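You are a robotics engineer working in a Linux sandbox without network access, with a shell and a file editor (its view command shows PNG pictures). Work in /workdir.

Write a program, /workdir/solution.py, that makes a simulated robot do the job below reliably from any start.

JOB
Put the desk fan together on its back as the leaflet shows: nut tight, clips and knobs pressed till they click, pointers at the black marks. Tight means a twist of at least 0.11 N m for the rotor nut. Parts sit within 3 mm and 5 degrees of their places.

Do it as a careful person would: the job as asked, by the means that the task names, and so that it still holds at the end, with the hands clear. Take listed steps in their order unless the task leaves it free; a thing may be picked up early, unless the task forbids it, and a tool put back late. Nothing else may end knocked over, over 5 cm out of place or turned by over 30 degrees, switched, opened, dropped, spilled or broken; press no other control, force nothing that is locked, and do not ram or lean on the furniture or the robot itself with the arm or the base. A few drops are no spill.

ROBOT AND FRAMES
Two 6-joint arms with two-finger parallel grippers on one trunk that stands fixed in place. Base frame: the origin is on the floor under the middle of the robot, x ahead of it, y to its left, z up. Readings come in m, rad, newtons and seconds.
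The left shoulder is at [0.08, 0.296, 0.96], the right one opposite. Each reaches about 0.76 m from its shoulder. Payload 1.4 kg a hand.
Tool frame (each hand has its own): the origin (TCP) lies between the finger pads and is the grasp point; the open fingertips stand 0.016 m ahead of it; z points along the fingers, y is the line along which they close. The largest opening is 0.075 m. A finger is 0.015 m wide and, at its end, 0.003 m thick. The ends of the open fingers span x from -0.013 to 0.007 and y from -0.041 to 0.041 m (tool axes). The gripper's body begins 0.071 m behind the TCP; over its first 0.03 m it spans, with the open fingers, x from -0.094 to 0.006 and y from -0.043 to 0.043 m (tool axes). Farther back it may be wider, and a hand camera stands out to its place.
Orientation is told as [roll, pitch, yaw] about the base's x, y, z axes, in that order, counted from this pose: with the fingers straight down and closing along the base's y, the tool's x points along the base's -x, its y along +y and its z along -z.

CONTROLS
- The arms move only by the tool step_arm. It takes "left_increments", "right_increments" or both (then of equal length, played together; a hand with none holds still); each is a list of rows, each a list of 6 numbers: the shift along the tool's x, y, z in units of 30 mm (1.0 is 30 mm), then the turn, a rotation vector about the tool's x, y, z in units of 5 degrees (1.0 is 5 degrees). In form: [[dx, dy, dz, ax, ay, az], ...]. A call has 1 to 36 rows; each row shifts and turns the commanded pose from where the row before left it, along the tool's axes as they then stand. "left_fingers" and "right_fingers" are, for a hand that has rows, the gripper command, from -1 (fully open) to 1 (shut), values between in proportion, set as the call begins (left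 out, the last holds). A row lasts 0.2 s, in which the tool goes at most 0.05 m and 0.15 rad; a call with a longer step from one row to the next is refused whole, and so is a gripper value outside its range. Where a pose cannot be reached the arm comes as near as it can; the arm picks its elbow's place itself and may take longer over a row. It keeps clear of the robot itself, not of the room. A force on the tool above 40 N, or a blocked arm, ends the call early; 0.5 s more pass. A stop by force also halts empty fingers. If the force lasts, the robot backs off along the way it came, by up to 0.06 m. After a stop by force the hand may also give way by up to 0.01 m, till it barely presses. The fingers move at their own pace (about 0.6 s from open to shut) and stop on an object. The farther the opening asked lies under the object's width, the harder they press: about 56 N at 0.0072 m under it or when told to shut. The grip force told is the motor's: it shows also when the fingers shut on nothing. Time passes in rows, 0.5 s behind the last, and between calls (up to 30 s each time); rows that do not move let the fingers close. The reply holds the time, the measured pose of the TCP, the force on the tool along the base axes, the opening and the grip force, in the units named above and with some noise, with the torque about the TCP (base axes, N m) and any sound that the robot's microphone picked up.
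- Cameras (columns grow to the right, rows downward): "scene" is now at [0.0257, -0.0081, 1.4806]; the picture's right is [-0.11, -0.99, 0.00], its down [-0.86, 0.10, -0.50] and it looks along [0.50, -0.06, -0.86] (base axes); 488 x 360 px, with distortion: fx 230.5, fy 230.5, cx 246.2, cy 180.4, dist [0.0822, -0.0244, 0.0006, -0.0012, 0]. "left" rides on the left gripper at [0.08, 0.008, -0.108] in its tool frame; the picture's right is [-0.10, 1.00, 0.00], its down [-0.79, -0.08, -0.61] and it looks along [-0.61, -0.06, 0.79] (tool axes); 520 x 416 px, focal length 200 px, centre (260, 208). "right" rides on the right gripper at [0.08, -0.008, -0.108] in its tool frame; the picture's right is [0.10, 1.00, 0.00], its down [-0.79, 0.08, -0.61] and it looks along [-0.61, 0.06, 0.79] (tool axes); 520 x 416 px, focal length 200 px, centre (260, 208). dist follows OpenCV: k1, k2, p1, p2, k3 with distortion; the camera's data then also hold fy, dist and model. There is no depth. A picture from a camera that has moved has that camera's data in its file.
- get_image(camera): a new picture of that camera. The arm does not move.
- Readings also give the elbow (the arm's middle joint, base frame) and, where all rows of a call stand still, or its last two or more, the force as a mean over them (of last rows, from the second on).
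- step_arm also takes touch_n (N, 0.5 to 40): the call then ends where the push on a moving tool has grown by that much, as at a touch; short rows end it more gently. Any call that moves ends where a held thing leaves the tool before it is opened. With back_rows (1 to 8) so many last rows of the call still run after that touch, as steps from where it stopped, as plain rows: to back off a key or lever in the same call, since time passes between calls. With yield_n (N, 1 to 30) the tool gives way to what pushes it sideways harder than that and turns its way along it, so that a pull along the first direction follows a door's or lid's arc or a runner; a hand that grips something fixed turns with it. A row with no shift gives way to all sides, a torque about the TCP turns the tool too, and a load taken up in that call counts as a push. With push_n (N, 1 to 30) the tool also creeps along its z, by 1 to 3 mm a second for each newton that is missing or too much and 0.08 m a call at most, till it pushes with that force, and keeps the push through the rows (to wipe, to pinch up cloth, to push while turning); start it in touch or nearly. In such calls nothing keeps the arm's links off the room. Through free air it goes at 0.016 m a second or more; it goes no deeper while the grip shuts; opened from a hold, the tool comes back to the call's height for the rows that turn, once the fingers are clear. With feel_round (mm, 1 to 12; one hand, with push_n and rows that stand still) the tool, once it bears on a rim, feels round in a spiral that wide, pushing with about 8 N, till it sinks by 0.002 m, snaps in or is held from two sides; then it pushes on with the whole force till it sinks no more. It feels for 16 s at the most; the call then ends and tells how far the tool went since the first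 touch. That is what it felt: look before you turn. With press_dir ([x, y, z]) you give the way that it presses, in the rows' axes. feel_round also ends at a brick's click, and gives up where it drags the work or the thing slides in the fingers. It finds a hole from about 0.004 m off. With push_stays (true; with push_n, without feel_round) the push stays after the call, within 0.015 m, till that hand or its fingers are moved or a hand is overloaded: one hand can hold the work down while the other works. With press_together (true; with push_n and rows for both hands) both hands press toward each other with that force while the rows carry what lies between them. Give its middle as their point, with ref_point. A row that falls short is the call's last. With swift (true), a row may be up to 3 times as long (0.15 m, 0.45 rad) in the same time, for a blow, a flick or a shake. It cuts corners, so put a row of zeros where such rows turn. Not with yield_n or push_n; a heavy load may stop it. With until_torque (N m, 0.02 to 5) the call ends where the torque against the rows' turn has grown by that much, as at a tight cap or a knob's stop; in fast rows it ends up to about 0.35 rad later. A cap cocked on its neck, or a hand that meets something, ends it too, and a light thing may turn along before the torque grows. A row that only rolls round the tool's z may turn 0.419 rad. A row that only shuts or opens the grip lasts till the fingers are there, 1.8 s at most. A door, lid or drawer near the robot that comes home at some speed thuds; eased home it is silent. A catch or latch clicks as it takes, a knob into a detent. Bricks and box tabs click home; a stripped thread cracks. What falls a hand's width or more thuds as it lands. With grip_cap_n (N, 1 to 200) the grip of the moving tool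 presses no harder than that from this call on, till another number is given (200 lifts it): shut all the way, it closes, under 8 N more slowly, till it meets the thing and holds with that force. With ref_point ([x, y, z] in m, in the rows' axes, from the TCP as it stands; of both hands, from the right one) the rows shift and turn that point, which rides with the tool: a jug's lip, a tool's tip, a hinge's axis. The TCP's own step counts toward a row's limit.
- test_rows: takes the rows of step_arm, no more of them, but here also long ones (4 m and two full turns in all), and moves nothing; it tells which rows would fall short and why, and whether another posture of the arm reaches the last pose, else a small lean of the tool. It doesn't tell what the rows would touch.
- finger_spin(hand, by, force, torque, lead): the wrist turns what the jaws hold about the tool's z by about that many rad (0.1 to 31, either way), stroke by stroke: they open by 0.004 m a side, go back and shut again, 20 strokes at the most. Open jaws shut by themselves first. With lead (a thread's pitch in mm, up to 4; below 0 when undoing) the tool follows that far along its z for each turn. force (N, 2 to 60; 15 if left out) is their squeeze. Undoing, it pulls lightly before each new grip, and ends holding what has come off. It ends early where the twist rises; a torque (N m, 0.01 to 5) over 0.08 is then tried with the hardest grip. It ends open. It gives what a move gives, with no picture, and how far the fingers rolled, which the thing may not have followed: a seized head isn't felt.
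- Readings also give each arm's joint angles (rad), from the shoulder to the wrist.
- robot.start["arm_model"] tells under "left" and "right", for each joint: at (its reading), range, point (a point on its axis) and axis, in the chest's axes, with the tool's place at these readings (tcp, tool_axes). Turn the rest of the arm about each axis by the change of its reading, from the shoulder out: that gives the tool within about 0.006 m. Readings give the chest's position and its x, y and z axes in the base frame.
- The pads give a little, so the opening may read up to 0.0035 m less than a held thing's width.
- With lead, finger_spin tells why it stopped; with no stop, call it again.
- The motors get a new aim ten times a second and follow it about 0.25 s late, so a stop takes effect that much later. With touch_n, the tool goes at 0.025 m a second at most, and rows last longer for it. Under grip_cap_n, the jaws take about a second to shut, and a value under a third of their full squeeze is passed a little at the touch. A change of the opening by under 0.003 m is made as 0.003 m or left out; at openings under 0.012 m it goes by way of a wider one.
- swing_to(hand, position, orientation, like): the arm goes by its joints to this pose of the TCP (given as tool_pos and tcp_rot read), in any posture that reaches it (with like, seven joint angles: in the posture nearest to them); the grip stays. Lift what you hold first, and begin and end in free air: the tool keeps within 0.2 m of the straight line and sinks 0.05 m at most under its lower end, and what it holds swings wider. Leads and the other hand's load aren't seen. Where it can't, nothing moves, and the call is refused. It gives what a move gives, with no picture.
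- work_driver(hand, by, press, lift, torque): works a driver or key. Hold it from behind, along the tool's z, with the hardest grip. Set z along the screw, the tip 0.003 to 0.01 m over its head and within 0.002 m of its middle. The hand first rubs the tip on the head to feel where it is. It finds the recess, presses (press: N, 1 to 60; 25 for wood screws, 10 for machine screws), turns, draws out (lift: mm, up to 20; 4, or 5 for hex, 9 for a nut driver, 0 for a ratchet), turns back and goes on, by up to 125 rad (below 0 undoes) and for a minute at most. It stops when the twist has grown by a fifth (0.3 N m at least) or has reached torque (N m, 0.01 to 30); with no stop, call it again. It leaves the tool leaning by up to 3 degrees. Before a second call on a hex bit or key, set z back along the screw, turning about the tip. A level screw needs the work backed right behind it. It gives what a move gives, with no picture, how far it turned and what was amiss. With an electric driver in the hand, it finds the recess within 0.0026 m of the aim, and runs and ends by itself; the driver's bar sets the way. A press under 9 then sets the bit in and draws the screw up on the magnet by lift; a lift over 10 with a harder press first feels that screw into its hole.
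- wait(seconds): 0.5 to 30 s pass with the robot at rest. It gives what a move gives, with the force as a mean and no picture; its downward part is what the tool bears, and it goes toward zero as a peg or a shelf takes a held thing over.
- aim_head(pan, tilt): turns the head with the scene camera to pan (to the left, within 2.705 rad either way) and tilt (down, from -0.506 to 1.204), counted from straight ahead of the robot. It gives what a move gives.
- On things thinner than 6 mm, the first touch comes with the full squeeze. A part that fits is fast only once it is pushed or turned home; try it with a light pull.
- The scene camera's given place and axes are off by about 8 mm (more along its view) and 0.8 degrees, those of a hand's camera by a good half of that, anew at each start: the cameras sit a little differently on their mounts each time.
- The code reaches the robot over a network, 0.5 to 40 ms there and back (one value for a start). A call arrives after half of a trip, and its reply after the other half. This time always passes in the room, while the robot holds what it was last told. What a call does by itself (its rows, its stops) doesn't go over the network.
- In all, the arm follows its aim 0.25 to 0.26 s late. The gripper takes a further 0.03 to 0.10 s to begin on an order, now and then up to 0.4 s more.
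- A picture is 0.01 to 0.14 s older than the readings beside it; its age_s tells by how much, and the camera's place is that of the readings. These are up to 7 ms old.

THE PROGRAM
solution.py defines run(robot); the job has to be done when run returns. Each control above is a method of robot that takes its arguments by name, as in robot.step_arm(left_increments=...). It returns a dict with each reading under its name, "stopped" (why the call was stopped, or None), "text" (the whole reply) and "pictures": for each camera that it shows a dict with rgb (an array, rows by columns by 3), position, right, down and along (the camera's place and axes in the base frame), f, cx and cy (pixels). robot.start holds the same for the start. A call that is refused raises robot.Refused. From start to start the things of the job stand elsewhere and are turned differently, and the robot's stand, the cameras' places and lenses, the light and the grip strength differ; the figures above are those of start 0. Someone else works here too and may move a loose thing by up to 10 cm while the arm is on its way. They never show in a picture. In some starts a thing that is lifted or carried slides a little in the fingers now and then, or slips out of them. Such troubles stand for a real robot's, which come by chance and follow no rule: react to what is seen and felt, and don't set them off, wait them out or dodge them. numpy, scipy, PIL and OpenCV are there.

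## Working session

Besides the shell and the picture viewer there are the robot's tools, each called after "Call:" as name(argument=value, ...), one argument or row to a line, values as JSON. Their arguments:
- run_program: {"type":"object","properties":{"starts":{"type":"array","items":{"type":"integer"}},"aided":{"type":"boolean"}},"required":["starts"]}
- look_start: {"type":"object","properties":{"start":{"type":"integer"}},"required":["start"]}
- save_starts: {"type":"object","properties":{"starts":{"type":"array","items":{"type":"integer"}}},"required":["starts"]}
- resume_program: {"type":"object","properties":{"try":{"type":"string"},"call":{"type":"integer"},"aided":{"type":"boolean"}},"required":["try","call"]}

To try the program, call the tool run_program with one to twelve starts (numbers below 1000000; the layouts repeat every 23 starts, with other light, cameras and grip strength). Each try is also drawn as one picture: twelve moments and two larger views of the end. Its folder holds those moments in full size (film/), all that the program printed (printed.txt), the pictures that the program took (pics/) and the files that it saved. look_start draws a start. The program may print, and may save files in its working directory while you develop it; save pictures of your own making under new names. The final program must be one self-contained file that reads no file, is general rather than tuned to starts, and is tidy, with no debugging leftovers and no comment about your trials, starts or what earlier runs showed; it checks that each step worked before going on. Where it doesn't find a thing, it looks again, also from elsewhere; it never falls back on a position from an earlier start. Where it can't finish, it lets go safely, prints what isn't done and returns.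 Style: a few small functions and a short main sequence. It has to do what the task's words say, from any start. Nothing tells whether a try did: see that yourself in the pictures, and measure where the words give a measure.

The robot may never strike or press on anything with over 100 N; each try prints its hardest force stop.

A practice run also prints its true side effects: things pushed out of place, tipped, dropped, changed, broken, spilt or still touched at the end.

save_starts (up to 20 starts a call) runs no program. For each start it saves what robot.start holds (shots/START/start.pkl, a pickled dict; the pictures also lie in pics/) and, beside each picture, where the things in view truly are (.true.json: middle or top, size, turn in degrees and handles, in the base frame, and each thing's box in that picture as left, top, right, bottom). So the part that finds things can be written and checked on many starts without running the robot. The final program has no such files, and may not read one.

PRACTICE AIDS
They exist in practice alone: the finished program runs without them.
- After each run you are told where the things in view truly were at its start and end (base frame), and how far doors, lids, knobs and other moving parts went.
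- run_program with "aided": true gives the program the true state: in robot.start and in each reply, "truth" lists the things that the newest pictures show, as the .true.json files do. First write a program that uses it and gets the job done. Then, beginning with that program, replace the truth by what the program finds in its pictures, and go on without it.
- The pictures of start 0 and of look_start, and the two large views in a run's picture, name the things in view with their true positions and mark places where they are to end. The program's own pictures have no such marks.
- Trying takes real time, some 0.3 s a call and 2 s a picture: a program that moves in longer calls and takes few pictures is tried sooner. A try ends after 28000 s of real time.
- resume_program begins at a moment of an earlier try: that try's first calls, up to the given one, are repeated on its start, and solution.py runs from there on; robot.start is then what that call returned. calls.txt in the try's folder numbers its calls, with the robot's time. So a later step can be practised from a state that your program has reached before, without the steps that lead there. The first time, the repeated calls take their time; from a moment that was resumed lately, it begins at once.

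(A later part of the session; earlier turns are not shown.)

Call:
run_program(
  starts=[7000,7001,7002,7003,7004,7005,7006,7007,7008,7009,7010,7011],
)

```text
start 7000: the program ran to its end; ended at 791 s after 476 calls; force stops 0; side effects: none; picture: runs/063_start7000/film.png
truly, at the start (base frame, m): fan rotor middle [0.649, 0.161, 0.76], turned -90.0 degrees; front grille middle [0.645, -0.27, 0.758], turned -90.0 degrees; rotor nut middle [0.535, 0.1, 0.755], turned 180.0 degrees; grille clip middle [0.51, -0.2, 0.754], turned 180.0 degrees; grille clip middle [0.495, -0.265, 0.754], turned 180.0 degrees; grille clip middle [0.576, -0.44, 0.746], turned 76.0 degrees; grille clip middle [0.49, 0.16, 0.754], turned 180.0 degrees; speed knob middle [0.53, 0.234, 0.756], turned 91.0 degrees; timer knob middle [0.475, 0.225, 0.756], turned -55.0 degrees; desk fan case middle [0.595, -0.05, 0.786], turned -90.0 degrees; drying board middle [0.595, -0.05, 0.744], turned -90.0 degrees
truly, at the end (base frame, m): fan rotor middle [0.521, -0.039, 0.782], turned 1.0 degrees; front grille middle [0.517, -0.038, 0.82], turned -58.0 degrees; rotor nut middle [0.518, -0.038, 0.802], turned -103.0 degrees; grille clip middle [0.446, 0.03, 0.822], turned -149.0 degrees; grille clip middle [0.45, -0.11, 0.822], turned -162.0 degrees; grille clip middle [0.59, -0.106, 0.822], turned 108.0 degrees; grille clip middle [0.586, 0.034, 0.822], turned 166.0 degrees; speed knob middle [0.469, 0.083, 0.824], turned 2.0 degrees; timer knob middle [0.559, 0.085, 0.824], turned 1.0 degrees; yellow t-shirt middle [0.593, 0.41, 0.792], its own corners (two of the hem, then the upper outer ends) [[0.704, 0.435, 0.795], [0.701, 0.36, 0.789], [0.621, 0.343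, 0.791], [0.624, 0.473, 0.792]], the middle of its top edge [0.705, 0.412, 0.791], 27% lying open; folded t-shirt middle [0.613, 0.402, 0.771], turned -89.0 degrees; folded t-shirt middle [0.611, 0.405, 0.75], turned -91.0 degrees
truly, parts that move: room door lever turns from 0 (shut) to 40 (open) degrees: -0 at the start, -0 to -0 on the way, -0 at the end
The fan is put together.

start 7001: the program ran to its end; ended at 851 s after 503 calls; force stops 0; side effects: none; picture: runs/063_start7001/film.png
truly, at the start (base frame, m): fan rotor middle [0.649, 0.211, 0.76], turned -90.0 degrees; front grille middle [0.645, -0.22, 0.758], turned -90.0 degrees; rotor nut middle [0.535, 0.15, 0.755], turned 180.0 degrees; grille clip middle [0.51, -0.15, 0.754], turned 180.0 degrees; grille clip middle [0.472, -0.285, 0.754], turned 2.0 degrees; grille clip middle [0.601, -0.362, 0.746], turned 42.0 degrees; grille clip middle [0.49, 0.21, 0.754], turned 180.0 degrees; speed knob middle [0.535, 0.275, 0.756], turned -55.0 degrees; timer knob middle [0.475, 0.275, 0.756], turned -55.0 degrees; room door lever middle [0.338, -0.684, 1.021], turned to -0.0 degrees (shut 0.0, open 40.0); yellow t-shirt middle [0.593, 0.46, 0.792], its own corners (two of the hem, then the upper outer ends) [[0.704, 0.485, 0.795], [0.701, 0.41, 0.789], [0.621, 0.393, 0.791], [0.624, 0.523, 0.792]], the middle of its top edge [0.705, 0.462, 0.791], 27% lying open; folded t-shirt middle [0.613, 0.452, 0.771], turned -89.0 degrees; desk fan case middle [0.595, 0.0, 0.786], turned -90.0 degrees
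truly, at the end (base frame, m): fan rotor middle [0.521, 0.003, 0.782], turned -96.0 degrees; front grille middle [0.521, 0.006, 0.82], turned -62.0 degrees; rotor nut middle [0.522, 0.006, 0.802], turned -121.0 degrees; grille clip middle [0.454, 0.078, 0.822], turned -151.0 degrees; grille clip middle [0.45, -0.062, 0.822], turned 33.0 degrees; grille clip middle [0.59, -0.066, 0.822], turned 72.0 degrees; grille clip middle [0.594, 0.074, 0.822], turned 164.0 degrees; speed knob middle [0.481, 0.129, 0.824], turned -1.0 degrees; timer knob middle [0.571, 0.127, 0.824], turned -3.0 degrees; yellow t-shirt middle [0.593, 0.46, 0.792], its own corners (two of the hem, then the upper outer ends) [[0.704, 0.485, 0.795], [0.701, 0.41, 0.789], [0.621, 0.393, 0.791], [0.624, 0.523, 0.792]], the middle of its top edge [0.705, 0.462, 0.791], 27% lying open; folded t-shirt middle [0.613, 0.452, 0.771], turned -89.0 degrees; folded t-shirt middle [0.611, 0.455, 0.75], turned -91.0 degrees; desk fan case middle [0.523, 0.031, 0.786], turned -2.0 degrees
truly, parts that move: room door lever turns from 0 (shut) to 40 (open) degrees: -0 at the start, -0 to -0 on the way, -0 at the end
The fan is put together.

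start 7002: the program ran to its end; ended at 897 s after 535 calls; force stops 0; side effects: none; picture: runs/063_start7002/film.png
truly, at the start (base frame, m): fan rotor middle [0.649, 0.211, 0.76], turned -90.0 degrees; front grille middle [0.645, -0.22, 0.758], turned -90.0 degrees; rotor nut middle [0.535, 0.15, 0.755], turned 180.0 degrees; grille clip middle [0.51, -0.15, 0.754], turned 180.0 degrees; grille clip middle [0.506, -0.292, 0.754], turned 151.0 degrees; grille clip middle [0.592, -0.388, 0.746], turned 60.0 degrees; grille clip middle [0.49, 0.21, 0.754], turned 180.0 degrees; speed knob middle [0.535, 0.275, 0.756], turned -55.0 degrees; timer knob middle [0.452, 0.295, 0.756], turned -154.0 degrees; room door lever middle [0.338, -0.684, 1.021], turned to -0.0 degrees (shut 0.0, open 40.0)
truly, at the end (base frame, m): fan rotor middle [0.527, 0.009, 0.782], turned -1.0 degrees; front grille middle [0.523, 0.009, 0.82], turned -61.0 degrees; rotor nut middle [0.524, 0.01, 0.802], turned -102.0 degrees; grille clip middle [0.456, 0.082, 0.822], turned -149.0 degrees; grille clip middle [0.452, -0.058, 0.822], turned -177.0 degrees; grille clip middle [0.592, -0.062, 0.822], turned 93.0 degrees; grille clip middle [0.595, 0.078, 0.822], turned 169.0 degrees; speed knob middle [0.482, 0.133, 0.824], turned -1.0 degrees; timer knob middle [0.572, 0.131, 0.824], turned -2.0 degrees; yellow t-shirt middle [0.593, 0.46, 0.792], its own corners (two of the hem, then the upper outer ends) [[0.704, 0.485, 0.795], [0.701, 0.41, 0.789], [0.621, 0.393, 0.791], [0.624, 0.523, 0.792]], the middle of its top edge [0.705, 0.462, 0.791], 27% lying open; folded t-shirt middle [0.613, 0.452, 0.771], turned -89.0 degrees; folded t-shirt middle [0.611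, 0.455, 0.75], turned -91.0 degrees; desk fan case middle [0.524, 0.035, 0.786], turned -1.0 degrees
truly, parts that move: room door lever turns from 0 (shut) to 40 (open) degrees: -0 at the start, -0 to -0 on the way, -0 at the end
The fan is put together.

start 7003: the program ran to its end; ended at 801 s after 487 calls; force stops 0; side effects: none; picture: runs/063_start7003/film.png
truly, at the start (base frame, m): fan rotor middle [0.649, 0.161, 0.76], turned -90.0 degrees; front grille middle [0.645, -0.27, 0.758], turned -90.0 degrees; rotor nut middle [0.535, 0.1, 0.755], turned 180.0 degrees; grille clip middle [0.51, -0.2, 0.754], turned 180.0 degrees; grille clip middle [0.495, -0.265, 0.754], turned 180.0 degrees; grille clip middle [0.567, -0.395, 0.746], turned -75.0 degrees; grille clip middle [0.49, 0.16, 0.754], turned 180.0 degrees; speed knob middle [0.535, 0.225, 0.756], turned -55.0 degrees; timer knob middle [0.487, 0.262, 0.756], turned -174.0 degrees; room door lever middle [0.338, -0.734, 1.021], turned to -0.0 degrees (shut 0.0, open 40.0); yellow t-shirt middle [0.593, 0.41, 0.792], its own corners (two of the hem, then the upper outer ends) [[0.704, 0.435, 0.795], [0.701, 0.36, 0.789], [0.621, 0.343, 0.791], [0.624, 0.473, 0.792]], the middle of its top edge [0.705, 0.412, 0.791], 27% lying open; folded t-shirt middle [0.613, 0.402, 0.771], turned -89.0 degrees; folded t-shirt middle [0.611, 0.405, 0.75], turned -91.0 degrees; desk fan case middle [0.595, -0.05, 0.786], turned -90.0 degrees; drying board middle [0.595, -0.05, 0.744], turned -90.0 degrees
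truly, at the end (base frame, m): fan rotor middle [0.523, -0.037, 0.782], turned 1.0 degrees; front grille middle [0.518, -0.036, 0.82], turned -58.0 degrees; rotor nut middle [0.519, -0.036, 0.802], turned -103.0 degrees; grille clip middle [0.447, 0.032, 0.822], turned -149.0 degrees; grille clip middle [0.451, -0.108, 0.822], turned -163.0 degrees; grille clip middle [0.591, -0.105, 0.822], turned -44.0 degrees; grille clip middle [0.587, 0.035, 0.822], turned 166.0 degrees; speed knob middle [0.471, 0.085, 0.824], turned 0.0 degrees; timer knob middle [0.561, 0.087, 0.824], turned 3.0 degrees; yellow t-shirt middle [0.593, 0.41, 0.792], its own corners (two of the hem, then the upper outer ends) [[0.704, 0.435, 0.795], [0.701, 0.36, 0.789], [0.621, 0.343, 0.791], [0.624, 0.473, 0.792]], the middle of its top edge [0.705, 0.412, 0.791], 27% lying open; folded t-shirt middle [0.613, 0.402, 0.771], turned -89.0 degrees; folded t-shirt middle [0.611, 0.405, 0.75], turned -91.0 degrees
truly, parts that move: room door lever turns from 0 (shut) to 40 (open) degrees: -0 at the start, -0 to -0 on the way, -0 at the end
The fan is put together.

start 7004: the program ran to its end; ended at 820 s after 504 calls; force stops 0; side effects: none; picture: runs/063_start7004/film.png
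truly, at the start (base frame, m): fan rotor middle [0.649, 0.161, 0.76], turned -90.0 degrees; front grille middle [0.645, -0.27, 0.758], turned -90.0 degrees; rotor nut middle [0.535, 0.1, 0.755], turned -180.0 degrees; grille clip middle [0.51, -0.2, 0.754], turned -180.0 degrees; grille clip middle [0.495, -0.265, 0.754], turned -180.0 degrees; grille clip middle [0.535, -0.425, 0.746], turned -52.0 degrees; grille clip middle [0.49, 0.16, 0.754], turned -180.0 degrees; speed knob middle [0.535, 0.225, 0.756], turned -55.0 degrees; timer knob middle [0.475, 0.225, 0.756], turned -55.0 degrees; yellow t-shirt middle [0.593, 0.41, 0.792], its own corners (two of the hem, then the upper outer ends) [[0.703, 0.436, 0.795], [0.7, 0.36, 0.789], [0.621, 0.343, 0.791], [0.624, 0.473, 0.792]], the middle of its top edge [0.705, 0.412, 0.791], 27% lying open; folded t-shirt middle [0.613, 0.402, 0.771], turned -89.0 degrees; folded t-shirt middle [0.611, 0.405, 0.75], turned -91.0 degrees; desk fan case middle [0.595, -0.05, 0.786], turned -90.0 degrees; drying board middle [0.595, -0.05, 0.744], turned -90.0 degrees
truly, at the end (base frame, m): fan rotor middle [0.529, -0.029, 0.782], turned 4.0 degrees; front grille middle [0.526, -0.028, 0.82], turned -56.0 degrees; rotor nut middle [0.525, -0.028, 0.802], turned -58.0 degrees; grille clip middle [0.451, 0.036, 0.822], turned -149.0 degrees; grille clip middle [0.461, -0.103, 0.822], turned -161.0 degrees; grille clip middle [0.6, -0.093, 0.822], turned -19.0 degrees; grille clip middle [0.59, 0.046, 0.822], turned -153.0 degrees; speed knob middle [0.472, 0.09, 0.824], turned 2.0 degrees; timer knob middle [0.562, 0.096, 0.824], turned 3.0 degrees; yellow t-shirt middle [0.593, 0.41, 0.792], its own corners (two of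 the hem, then the upper outer ends) [[0.703, 0.436, 0.795], [0.7, 0.36, 0.789], [0.621, 0.343, 0.791], [0.624, 0.473, 0.792]], the middle of its top edge [0.705, 0.412, 0.791], 27% lying open; folded t-shirt middle [0.613, 0.402, 0.771], turned -89.0 degrees; folded t-shirt middle [0.611, 0.405, 0.75], turned -91.0 degrees
truly, parts that move: room door lever turns from 0 (shut) to 40 (open) degrees: -0 at the start, -0 to -0 on the way, -0 at the end
The fan is put together.

start 7005: the program ran to its end; ended at 841 s after 529 calls; force stops 0; side effects: none; picture: runs/063_start7005/film.png
truly, at the start (base frame, m): fan rotor middle [0.649, 0.111, 0.76], turned -90.0 degrees; front grille middle [0.645, -0.32, 0.758], turned -90.0 degrees; rotor nut middle [0.535, 0.05, 0.755], turned 180.0 degrees; grille clip middle [0.51, -0.25, 0.754], turned 180.0 degrees; grille clip middle [0.495, -0.315, 0.754], turned 180.0 degrees; grille clip middle [0.505, -0.407, 0.754], turned 75.0 degrees; grille clip middle [0.49, 0.11, 0.754], turned 180.0 degrees; speed knob middle [0.535, 0.175, 0.756], turned -55.0 degrees; timer knob middle [0.457, 0.183, 0.756], turned -88.0 degrees; yellow t-shirt middle [0.593, 0.36, 0.792], its own corners (two of the hem, then the upper outer ends) [[0.704, 0.385, 0.795], [0.7, 0.31, 0.789], [0.621, 0.293, 0.791], [0.624, 0.423, 0.792]], the middle of its top edge [0.705, 0.362, 0.791], 27% lying open; folded t-shirt middle [0.613, 0.352, 0.771], turned -89.0 degrees; folded t-shirt middle [0.611, 0.355, 0.75], turned -91.0 degrees
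truly, at the end (base frame, m): fan rotor middle [0.524, -0.088, 0.782], turned 1.0 degrees; front grille middle [0.519, -0.087, 0.82], turned -59.0 degrees; rotor nut middle [0.52, -0.087, 0.802], turned -105.0 degrees; grille clip middle [0.451, -0.158, 0.822], turned -163.0 degrees; grille clip middle [0.589, -0.016, 0.822], turned -149.0 degrees; grille clip middle [0.591, -0.156, 0.822], turned 107.0 degrees; grille clip middle [0.449, -0.018, 0.822], turned 136.0 degrees; speed knob middle [0.473, 0.034, 0.824], turned 2.0 degrees; timer knob middle [0.563, 0.035, 0.824], turned 0.0 degrees; yellow t-shirt middle [0.593, 0.36, 0.792], its own corners (two of the hem, then the upper outer ends) [[0.704, 0.385, 0.795], [0.7, 0.31, 0.789], [0.621, 0.293, 0.791], [0.624, 0.423, 0.792]], the middle of its top edge [0.705, 0.362, 0.791], 27% lying open; folded t-shirt middle [0.613, 0.352, 0.771], turned -89.0 degrees; folded t-shirt middle [0.611, 0.355, 0.75], turned -91.0 degrees; desk fan case middle [0.519, -0.062, 0.786], turned 1.0 degrees; drying board middle [0.594, -0.1, 0.744], turned -90.0 degrees
truly, parts that move: room door lever turns from 0 (shut) to 40 (open) degrees: -0 at the start, -0 to -0 on the way, -0 at the end
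The fan is put together.

start 7006: the program ran to its end; ended at 809 s after 509 calls; force stops 0; side effects: none; picture: runs/063_start7006/film.png
truly, at the start (base frame, m): fan rotor middle [0.649, 0.161, 0.76], turned -90.0 degrees; front grille middle [0.645, -0.27, 0.758], turned -90.0 degrees; rotor nut middle [0.535, 0.1, 0.755], turned 180.0 degrees; grille clip middle [0.51, -0.2, 0.754], turned 180.0 degrees; grille clip middle [0.495, -0.265, 0.754], turned 180.0 degrees; grille clip middle [0.472, -0.375, 0.751], turned -167.0 degrees; grille clip middle [0.49, 0.16, 0.754], turned 180.0 degrees; speed knob middle [0.535, 0.225, 0.756], turned -55.0 degrees; timer knob middle [0.475, 0.225, 0.756], turned -55.0 degrees; desk fan case middle [0.595, -0.05, 0.786], turned -90.0 degrees; drying board middle [0.595, -0.05, 0.744], turned -90.0 degrees; yellow t-shirt middle [0.593, 0.41, 0.792], its own corners (two of the hem, then the upper outer ends) [[0.704, 0.435, 0.795], [0.701, 0.36, 0.789], [0.621, 0.343, 0.791], [0.624, 0.473, 0.792]], the middle of its top edge [0.705, 0.412, 0.791], 27% lying open
truly, at the end (base frame, m): fan rotor middle [0.528, -0.042, 0.782], turned 0.0 degrees; front grille middle [0.524, -0.041, 0.82], turned -60.0 degrees; rotor nut middle [0.524, -0.04, 0.802], turned -119.0 degrees; grille clip middle [0.454, 0.029, 0.822], turned -150.0 degrees; grille clip middle [0.594, -0.11, 0.822], turned -161.0 degrees; grille clip middle [0.454, -0.111, 0.822], turned -132.0 degrees; grille clip middle [0.594, 0.03, 0.822], turned 165.0 degrees; speed knob middle [0.479, 0.082, 0.824], turned 1.0 degrees; timer knob middle [0.569, 0.082, 0.824], turned -2.0 degrees; yellow t-shirt middle [0.593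, 0.41, 0.792], its own corners (two of the hem, then the upper outer ends) [[0.704, 0.435, 0.795], [0.701, 0.36, 0.789], [0.621, 0.343, 0.791], [0.624, 0.473, 0.792]], the middle of its top edge [0.705, 0.412, 0.791], 27% lying open; folded t-shirt middle [0.613, 0.402, 0.771], turned -89.0 degrees; folded t-shirt middle [0.611, 0.405, 0.75], turned -91.0 degrees
truly, parts that move: room door lever turns from 0 (shut) to 40 (open) degrees: -0 at the start, -0 to -0 on the way, -0 at the end
Trying again: the rotor isn't where it was.
The fan is put together.

start 7007: the program ran to its end; ended at 845 s after 529 calls; force stops 0; side effects: none; picture: runs/063_start7007/film.png
truly, at the start (base frame, m): fan rotor middle [0.649, 0.261, 0.76], turned -90.0 degrees; front grille middle [0.645, -0.17, 0.758], turned -90.0 degrees; rotor nut middle [0.535, 0.2, 0.755], turned 180.0 degrees; grille clip middle [0.51, -0.1, 0.754], turned 180.0 degrees; grille clip middle [0.495, -0.165, 0.754], turned 180.0 degrees; grille clip middle [0.547, -0.334, 0.746], turned -68.0 degrees; grille clip middle [0.49, 0.26, 0.754], turned 180.0 degrees; speed knob middle [0.522, 0.339, 0.756], turned -177.0 degrees; timer knob middle [0.451, 0.361, 0.756], turned 177.0 degrees; room door lever middle [0.338, -0.634, 1.021], turned to -0.0 degrees (shut 0.0, open 40.0); yellow t-shirt middle [0.593, 0.51, 0.792], its own corners (two of the hem, then the upper outer ends) [[0.704, 0.535, 0.795], [0.701, 0.46, 0.789], [0.621, 0.443, 0.791], [0.624, 0.573, 0.792]], the middle of its top edge [0.705, 0.512, 0.791], 27% lying open; desk fan case middle [0.595, 0.05, 0.786], turned -90.0 degrees
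truly, at the end (base frame, m): fan rotor middle [0.514, 0.05, 0.782], turned -8.0 degrees; front grille middle [0.51, 0.05, 0.82], turned -68.0 degrees; rotor nut middle [0.51, 0.051, 0.802], turned -129.0 degrees; grille clip middle [0.57, -0.028, 0.822], turned 169.0 degrees; grille clip middle [0.431, -0.009, 0.822], turned -174.0 degrees; grille clip middle [0.45, 0.13, 0.822], turned -18.0 degrees; grille clip middle [0.589, 0.111, 0.822], turned 155.0 degrees; speed knob middle [0.482, 0.178, 0.824], turned -6.0 degrees; timer knob middle [0.571, 0.166, 0.824], turned -6.0 degrees; room door lever middle [0.338, -0.634, 1.021], turned to -0.0 degrees (shut 0.0, open 40.0); yellow t-shirt middle [0.593, 0.51, 0.792], its own corners (two of the hem, then the upper outer ends) [[0.704, 0.535, 0.795], [0.701, 0.46, 0.789], [0.621, 0.443, 0.791], [0.624, 0.573, 0.792]], the middle of its top edge [0.705, 0.512, 0.791], 27% lying open; folded t-shirt middle [0.613, 0.502, 0.771], turned -89.0 degrees; desk fan case middle [0.513, 0.076, 0.786], turned -8.0 degrees; folded t-shirt middle [0.611, 0.505, 0.75], turned -91.0 degrees
truly, parts that move: room door lever turns from 0 (shut) to 40 (open) degrees: -0 at the start, -0 to -0 on the way, -0 at the end
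The fan is put together.

start 7008: the program ran to its end; ended at 816 s after 494 calls; force stops 0; side effects: none; picture: runs/063_start7008/film.png
truly, at the start (base frame, m): fan rotor middle [0.649, 0.161, 0.76], turned -90.0 degrees; front grille middle [0.645, -0.27, 0.758], turned -90.0 degrees; rotor nut middle [0.535, 0.1, 0.755], turned -180.0 degrees; grille clip middle [0.51, -0.2, 0.754], turned -180.0 degrees; grille clip middle [0.495, -0.265, 0.754], turned -180.0 degrees; grille clip middle [0.475, -0.364, 0.754], turned -76.0 degrees; grille clip middle [0.49, 0.16, 0.754], turned -180.0 degrees; speed knob middle [0.535, 0.225, 0.756], turned -55.0 degrees; timer knob middle [0.475, 0.225, 0.756], turned -55.0 degrees; desk fan case middle [0.595, -0.05, 0.786], turned -90.0 degrees; drying board middle [0.595, -0.05, 0.744], turned -90.0 degrees; yellow t-shirt middle [0.593, 0.41, 0.792], its own corners (two of the hem, then the upper outer ends) [[0.703, 0.436, 0.795], [0.7, 0.36, 0.789], [0.621, 0.343, 0.791], [0.624, 0.473, 0.792]], the middle of its top edge [0.705, 0.412, 0.791], 27% lying open
truly, at the end (base frame, m): fan rotor middle [0.525, -0.039, 0.782], turned 1.0 degrees; front grille middle [0.52, -0.038, 0.82], turned -59.0 degrees; rotor nut middle [0.521, -0.038, 0.802], turned -119.0 degrees; grille clip middle [0.45, 0.031, 0.822], turned -150.0 degrees; grille clip middle [0.592, -0.107, 0.822], turned -162.0 degrees; grille clip middle [0.452, -0.109, 0.822], turned -46.0 degrees; grille clip middle [0.59, 0.033, 0.822], turned 166.0 degrees; speed knob middle [0.475, 0.083, 0.824], turned 2.0 degrees; timer knob middle [0.565, 0.084, 0.824], turned 0.0 degrees; yellow t-shirt middle [0.593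, 0.41, 0.792], its own corners (two of the hem, then the upper outer ends) [[0.703, 0.436, 0.795], [0.7, 0.36, 0.789], [0.621, 0.343, 0.791], [0.624, 0.473, 0.792]], the middle of its top edge [0.705, 0.412, 0.791], 27% lying open; folded t-shirt middle [0.613, 0.402, 0.771], turned -89.0 degrees; folded t-shirt middle [0.611, 0.405, 0.75], turned -91.0 degrees; desk fan case middle [0.521, -0.013, 0.786], turned 1.0 degrees
truly, parts that move: room door lever turns from 0 (shut) to 40 (open) degrees: -0 at the start, -0 to -0 on the way, -0 at the end
The fan is put together.

start 7009: the program ran to its end; ended at 760 s after 471 calls; force stops 0; side effects: none; picture: runs/063_start7009/film.png
truly, at the start (base frame, m): fan rotor middle [0.649, 0.161, 0.76], turned -90.0 degrees; front grille middle [0.645, -0.27, 0.758], turned -90.0 degrees; rotor nut middle [0.535, 0.1, 0.755], turned -180.0 degrees; grille clip middle [0.51, -0.2, 0.754], turned -180.0 degrees; grille clip middle [0.495, -0.265, 0.754], turned -180.0 degrees; grille clip middle [0.499, -0.417, 0.746], turned -93.0 degrees; grille clip middle [0.49, 0.16, 0.754], turned -180.0 degrees; speed knob middle [0.535, 0.225, 0.756], turned -55.0 degrees; timer knob middle [0.468, 0.264, 0.756], turned 10.0 degrees; desk fan case middle [0.595, -0.05, 0.786], turned -90.0 degrees; drying board middle [0.595, -0.05, 0.744], turned -90.0 degrees; yellow t-shirt middle [0.593, 0.41, 0.792], its own corners (two of the hem, then the upper outer ends) [[0.703, 0.436, 0.795], [0.7, 0.36, 0.789], [0.621, 0.343, 0.791], [0.624, 0.473, 0.792]], the middle of its top edge [0.705, 0.412, 0.791], 27% lying open
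truly, at the end (base frame, m): fan rotor middle [0.528, -0.042, 0.782], turned 1.0 degrees; front grille middle [0.525, -0.042, 0.82], turned -59.0 degrees; rotor nut middle [0.524, -0.041, 0.802], turned -118.0 degrees; grille clip middle [0.454, 0.028, 0.822], turned -147.0 degrees; grille clip middle [0.455, -0.112, 0.822], turned -162.0 degrees; grille clip middle [0.595, -0.111, 0.822], turned -60.0 degrees; grille clip middle [0.594, 0.029, 0.822], turned 167.0 degrees; speed knob middle [0.478, 0.08, 0.824], turned 1.0 degrees; timer knob middle [0.568, 0.081, 0.824], turned 2.0 degrees; yellow t-shirt middle [0.593, 0.41, 0.792], its own corners (two of the hem, then the upper outer ends) [[0.703, 0.436, 0.795], [0.7, 0.36, 0.789], [0.621, 0.343, 0.791], [0.624, 0.473, 0.792]], the middle of its top edge [0.705, 0.412, 0.791], 27% lying open; folded t-shirt middle [0.613, 0.402, 0.771], turned -89.0 degrees; folded t-shirt middle [0.611, 0.405, 0.75], turned -91.0 degrees; desk fan case middle [0.524, -0.016, 0.786], turned 1.0 degrees
The fan is put together.

start 7010: the program ran to its end; ended at 812 s after 491 calls; force stops 0; side effects: none; picture: runs/063_start7010/film.png
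truly, at the start (base frame, m): fan rotor middle [0.649, 0.261, 0.76], turned -90.0 degrees; front grille middle [0.645, -0.17, 0.758], turned -90.0 degrees; rotor nut middle [0.535, 0.2, 0.755], turned 180.0 degrees; grille clip middle [0.51, -0.1, 0.754], turned 180.0 degrees; grille clip middle [0.519, -0.247, 0.754], turned -175.0 degrees; grille clip middle [0.651, -0.337, 0.746], turned 112.0 degrees; grille clip middle [0.49, 0.26, 0.754], turned 180.0 degrees; speed knob middle [0.545, 0.361, 0.756], turned 176.0 degrees; timer knob middle [0.475, 0.325, 0.756], turned -55.0 degrees; room door lever middle [0.338, -0.634, 1.021], turned to -0.0 degrees (shut 0.0, open 40.0); desk fan case middle [0.595, 0.05, 0.786], turned -90.0 degrees; drying board middle [0.595, 0.05, 0.744], turned -90.0 degrees; yellow t-shirt middle [0.593, 0.51, 0.792], its own corners (two of the hem, then the upper outer ends) [[0.704, 0.535, 0.795], [0.701, 0.46, 0.789], [0.621, 0.443, 0.791], [0.624, 0.573, 0.792]], the middle of its top edge [0.705, 0.512, 0.791], 27% lying open
truly, at the end (base frame, m): fan rotor middle [0.524, 0.051, 0.782], turned -4.0 degrees; front grille middle [0.521, 0.052, 0.82], turned -64.0 degrees; rotor nut middle [0.52, 0.052, 0.802], turned -109.0 degrees; grille clip middle [0.586, -0.022, 0.822], turned 170.0 degrees; grille clip middle [0.446, -0.013, 0.822], turned -149.0 degrees; grille clip middle [0.455, 0.127, 0.822], turned 151.0 degrees; grille clip middle [0.595, 0.118, 0.822], turned 160.0 degrees; speed knob middle [0.484, 0.177, 0.824], turned -4.0 degrees; timer knob middle [0.573, 0.171, 0.824], turned -5.0 degrees; yellow t-shirt middle [0.593, 0.51, 0.792], its own corners (two of the hem, then the upper outer ends) [[0.704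, 0.535, 0.795], [0.701, 0.46, 0.789], [0.621, 0.443, 0.791], [0.624, 0.573, 0.792]], the middle of its top edge [0.705, 0.512, 0.791], 27% lying open; folded t-shirt middle [0.613, 0.502, 0.771], turned -89.0 degrees; desk fan case middle [0.522, 0.077, 0.786], turned -4.0 degrees; folded t-shirt middle [0.611, 0.505, 0.75], turned -91.0 degrees
truly, parts that move: room door lever turns from 0 (shut) to 40 (open) degrees: -0 at the start, -0 to -0 on the way, -0 at the end
The fan is put together.

start 7011: the program ran to its end; ended at 796 s after 485 calls; force stops 0; side effects: none; picture: runs/063_start7011/film.png
truly, at the start (base frame, m): fan rotor middle [0.649, 0.161, 0.76], turned -90.0 degrees; front grille middle [0.645, -0.27, 0.758], turned -90.0 degrees; rotor nut middle [0.535, 0.1, 0.755], turned 180.0 degrees; grille clip middle [0.51, -0.2, 0.754], turned 180.0 degrees; grille clip middle [0.495, -0.265, 0.754], turned 180.0 degrees; grille clip middle [0.623, -0.413, 0.746], turned -141.0 degrees; grille clip middle [0.49, 0.16, 0.754], turned 180.0 degrees; speed knob middle [0.545, 0.24, 0.756], turned -19.0 degrees; timer knob middle [0.475, 0.225, 0.756], turned -55.0 degrees; yellow t-shirt middle [0.593, 0.41, 0.792], its own corners (two of the hem, then the upper outer ends) [[0.704, 0.435, 0.795], [0.701, 0.36, 0.789], [0.621, 0.343, 0.791], [0.624, 0.473, 0.792]], the middle of its top edge [0.705, 0.412, 0.791], 27% lying open; folded t-shirt middle [0.613, 0.402, 0.771], turned -89.0 degrees; folded t-shirt middle [0.611, 0.405, 0.75], turned -91.0 degrees; desk fan case middle [0.595, -0.05, 0.786], turned -90.0 degrees
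truly, at the end (base frame, m): fan rotor middle [0.527, -0.034, 0.782], turned 5.0 degrees; front grille middle [0.523, -0.034, 0.82], turned -70.0 degrees; rotor nut middle [0.523, -0.034, 0.802], turned -119.0 degrees; grille clip middle [0.599, -0.098, 0.822], turned -177.0 degrees; grille clip middle [0.459, -0.109, 0.822], turned -163.0 degrees; grille clip middle [0.448, 0.03, 0.822], turned -96.0 degrees; grille clip middle [0.587, 0.041, 0.822], turned -179.0 degrees; speed knob middle [0.469, 0.084, 0.824], turned 4.0 degrees; timer knob middle [0.558, 0.091, 0.824], turned 4.0 degrees; yellow t-shirt middle [0.593, 0.41, 0.792], its own corners (two of the hem, then the upper outer ends) [[0.704, 0.435, 0.795], [0.701, 0.36, 0.789], [0.621, 0.343, 0.791], [0.624, 0.473, 0.792]], the middle of its top edge [0.705, 0.412, 0.791], 27% lying open; folded t-shirt middle [0.613, 0.402, 0.771], turned -89.0 degrees; folded t-shirt middle [0.611, 0.405, 0.75], turned -91.0 degrees; desk fan case middle [0.521, -0.009, 0.786], turned 5.0 degrees
truly, parts that move: room door lever turns from 0 (shut) to 40 (open) degrees: -0 at the start, -0 to -0 on the way, -0 at the end
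The fan is put together.
```

View /workdir/runs/063_start7007/film.png

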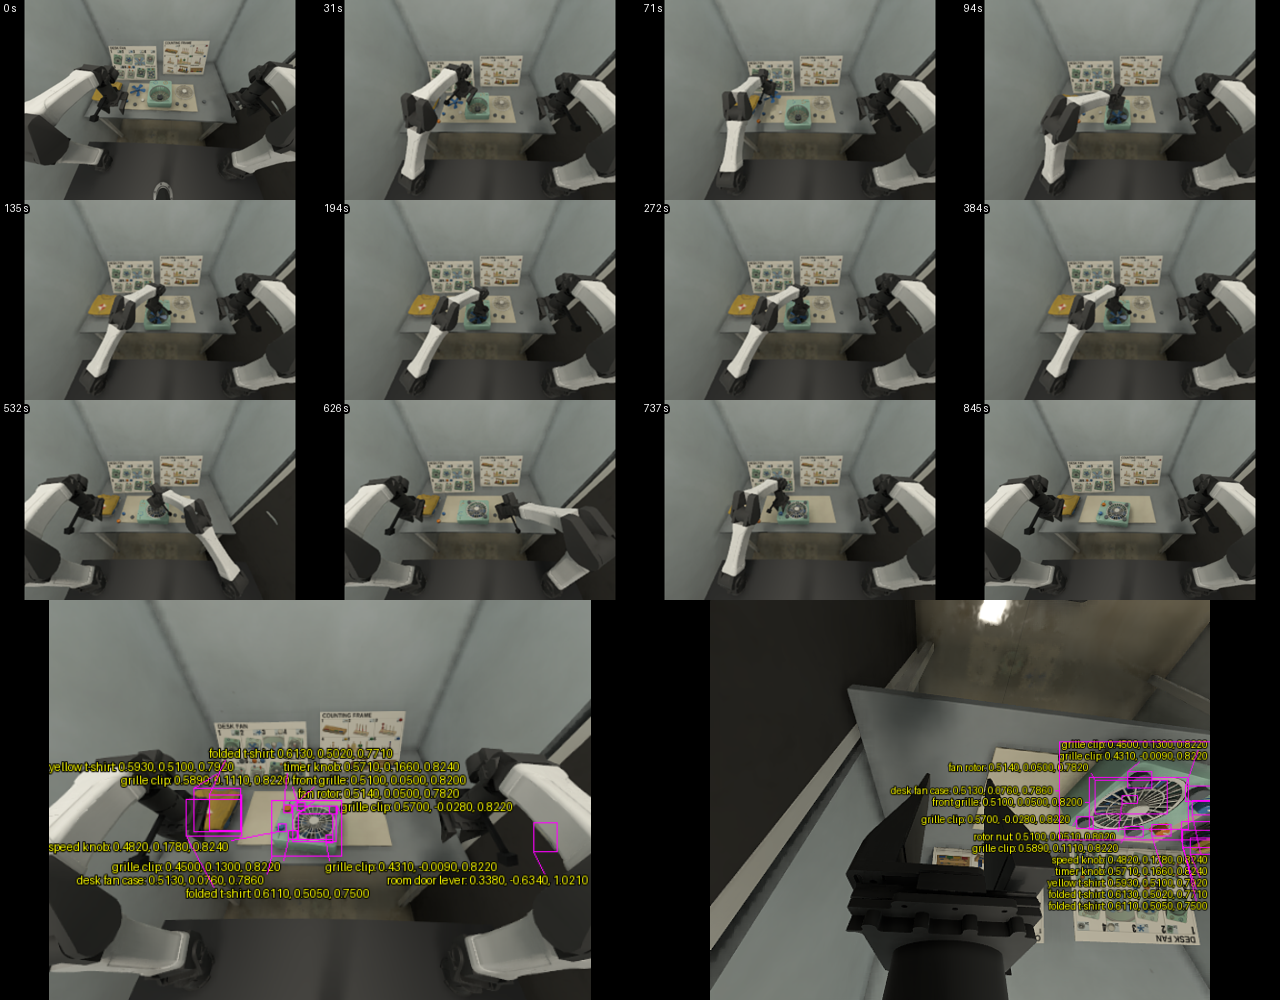

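```bash
cd /workdir
cmp solution.py solution_final_063.py && echo same
```

```text
same
```

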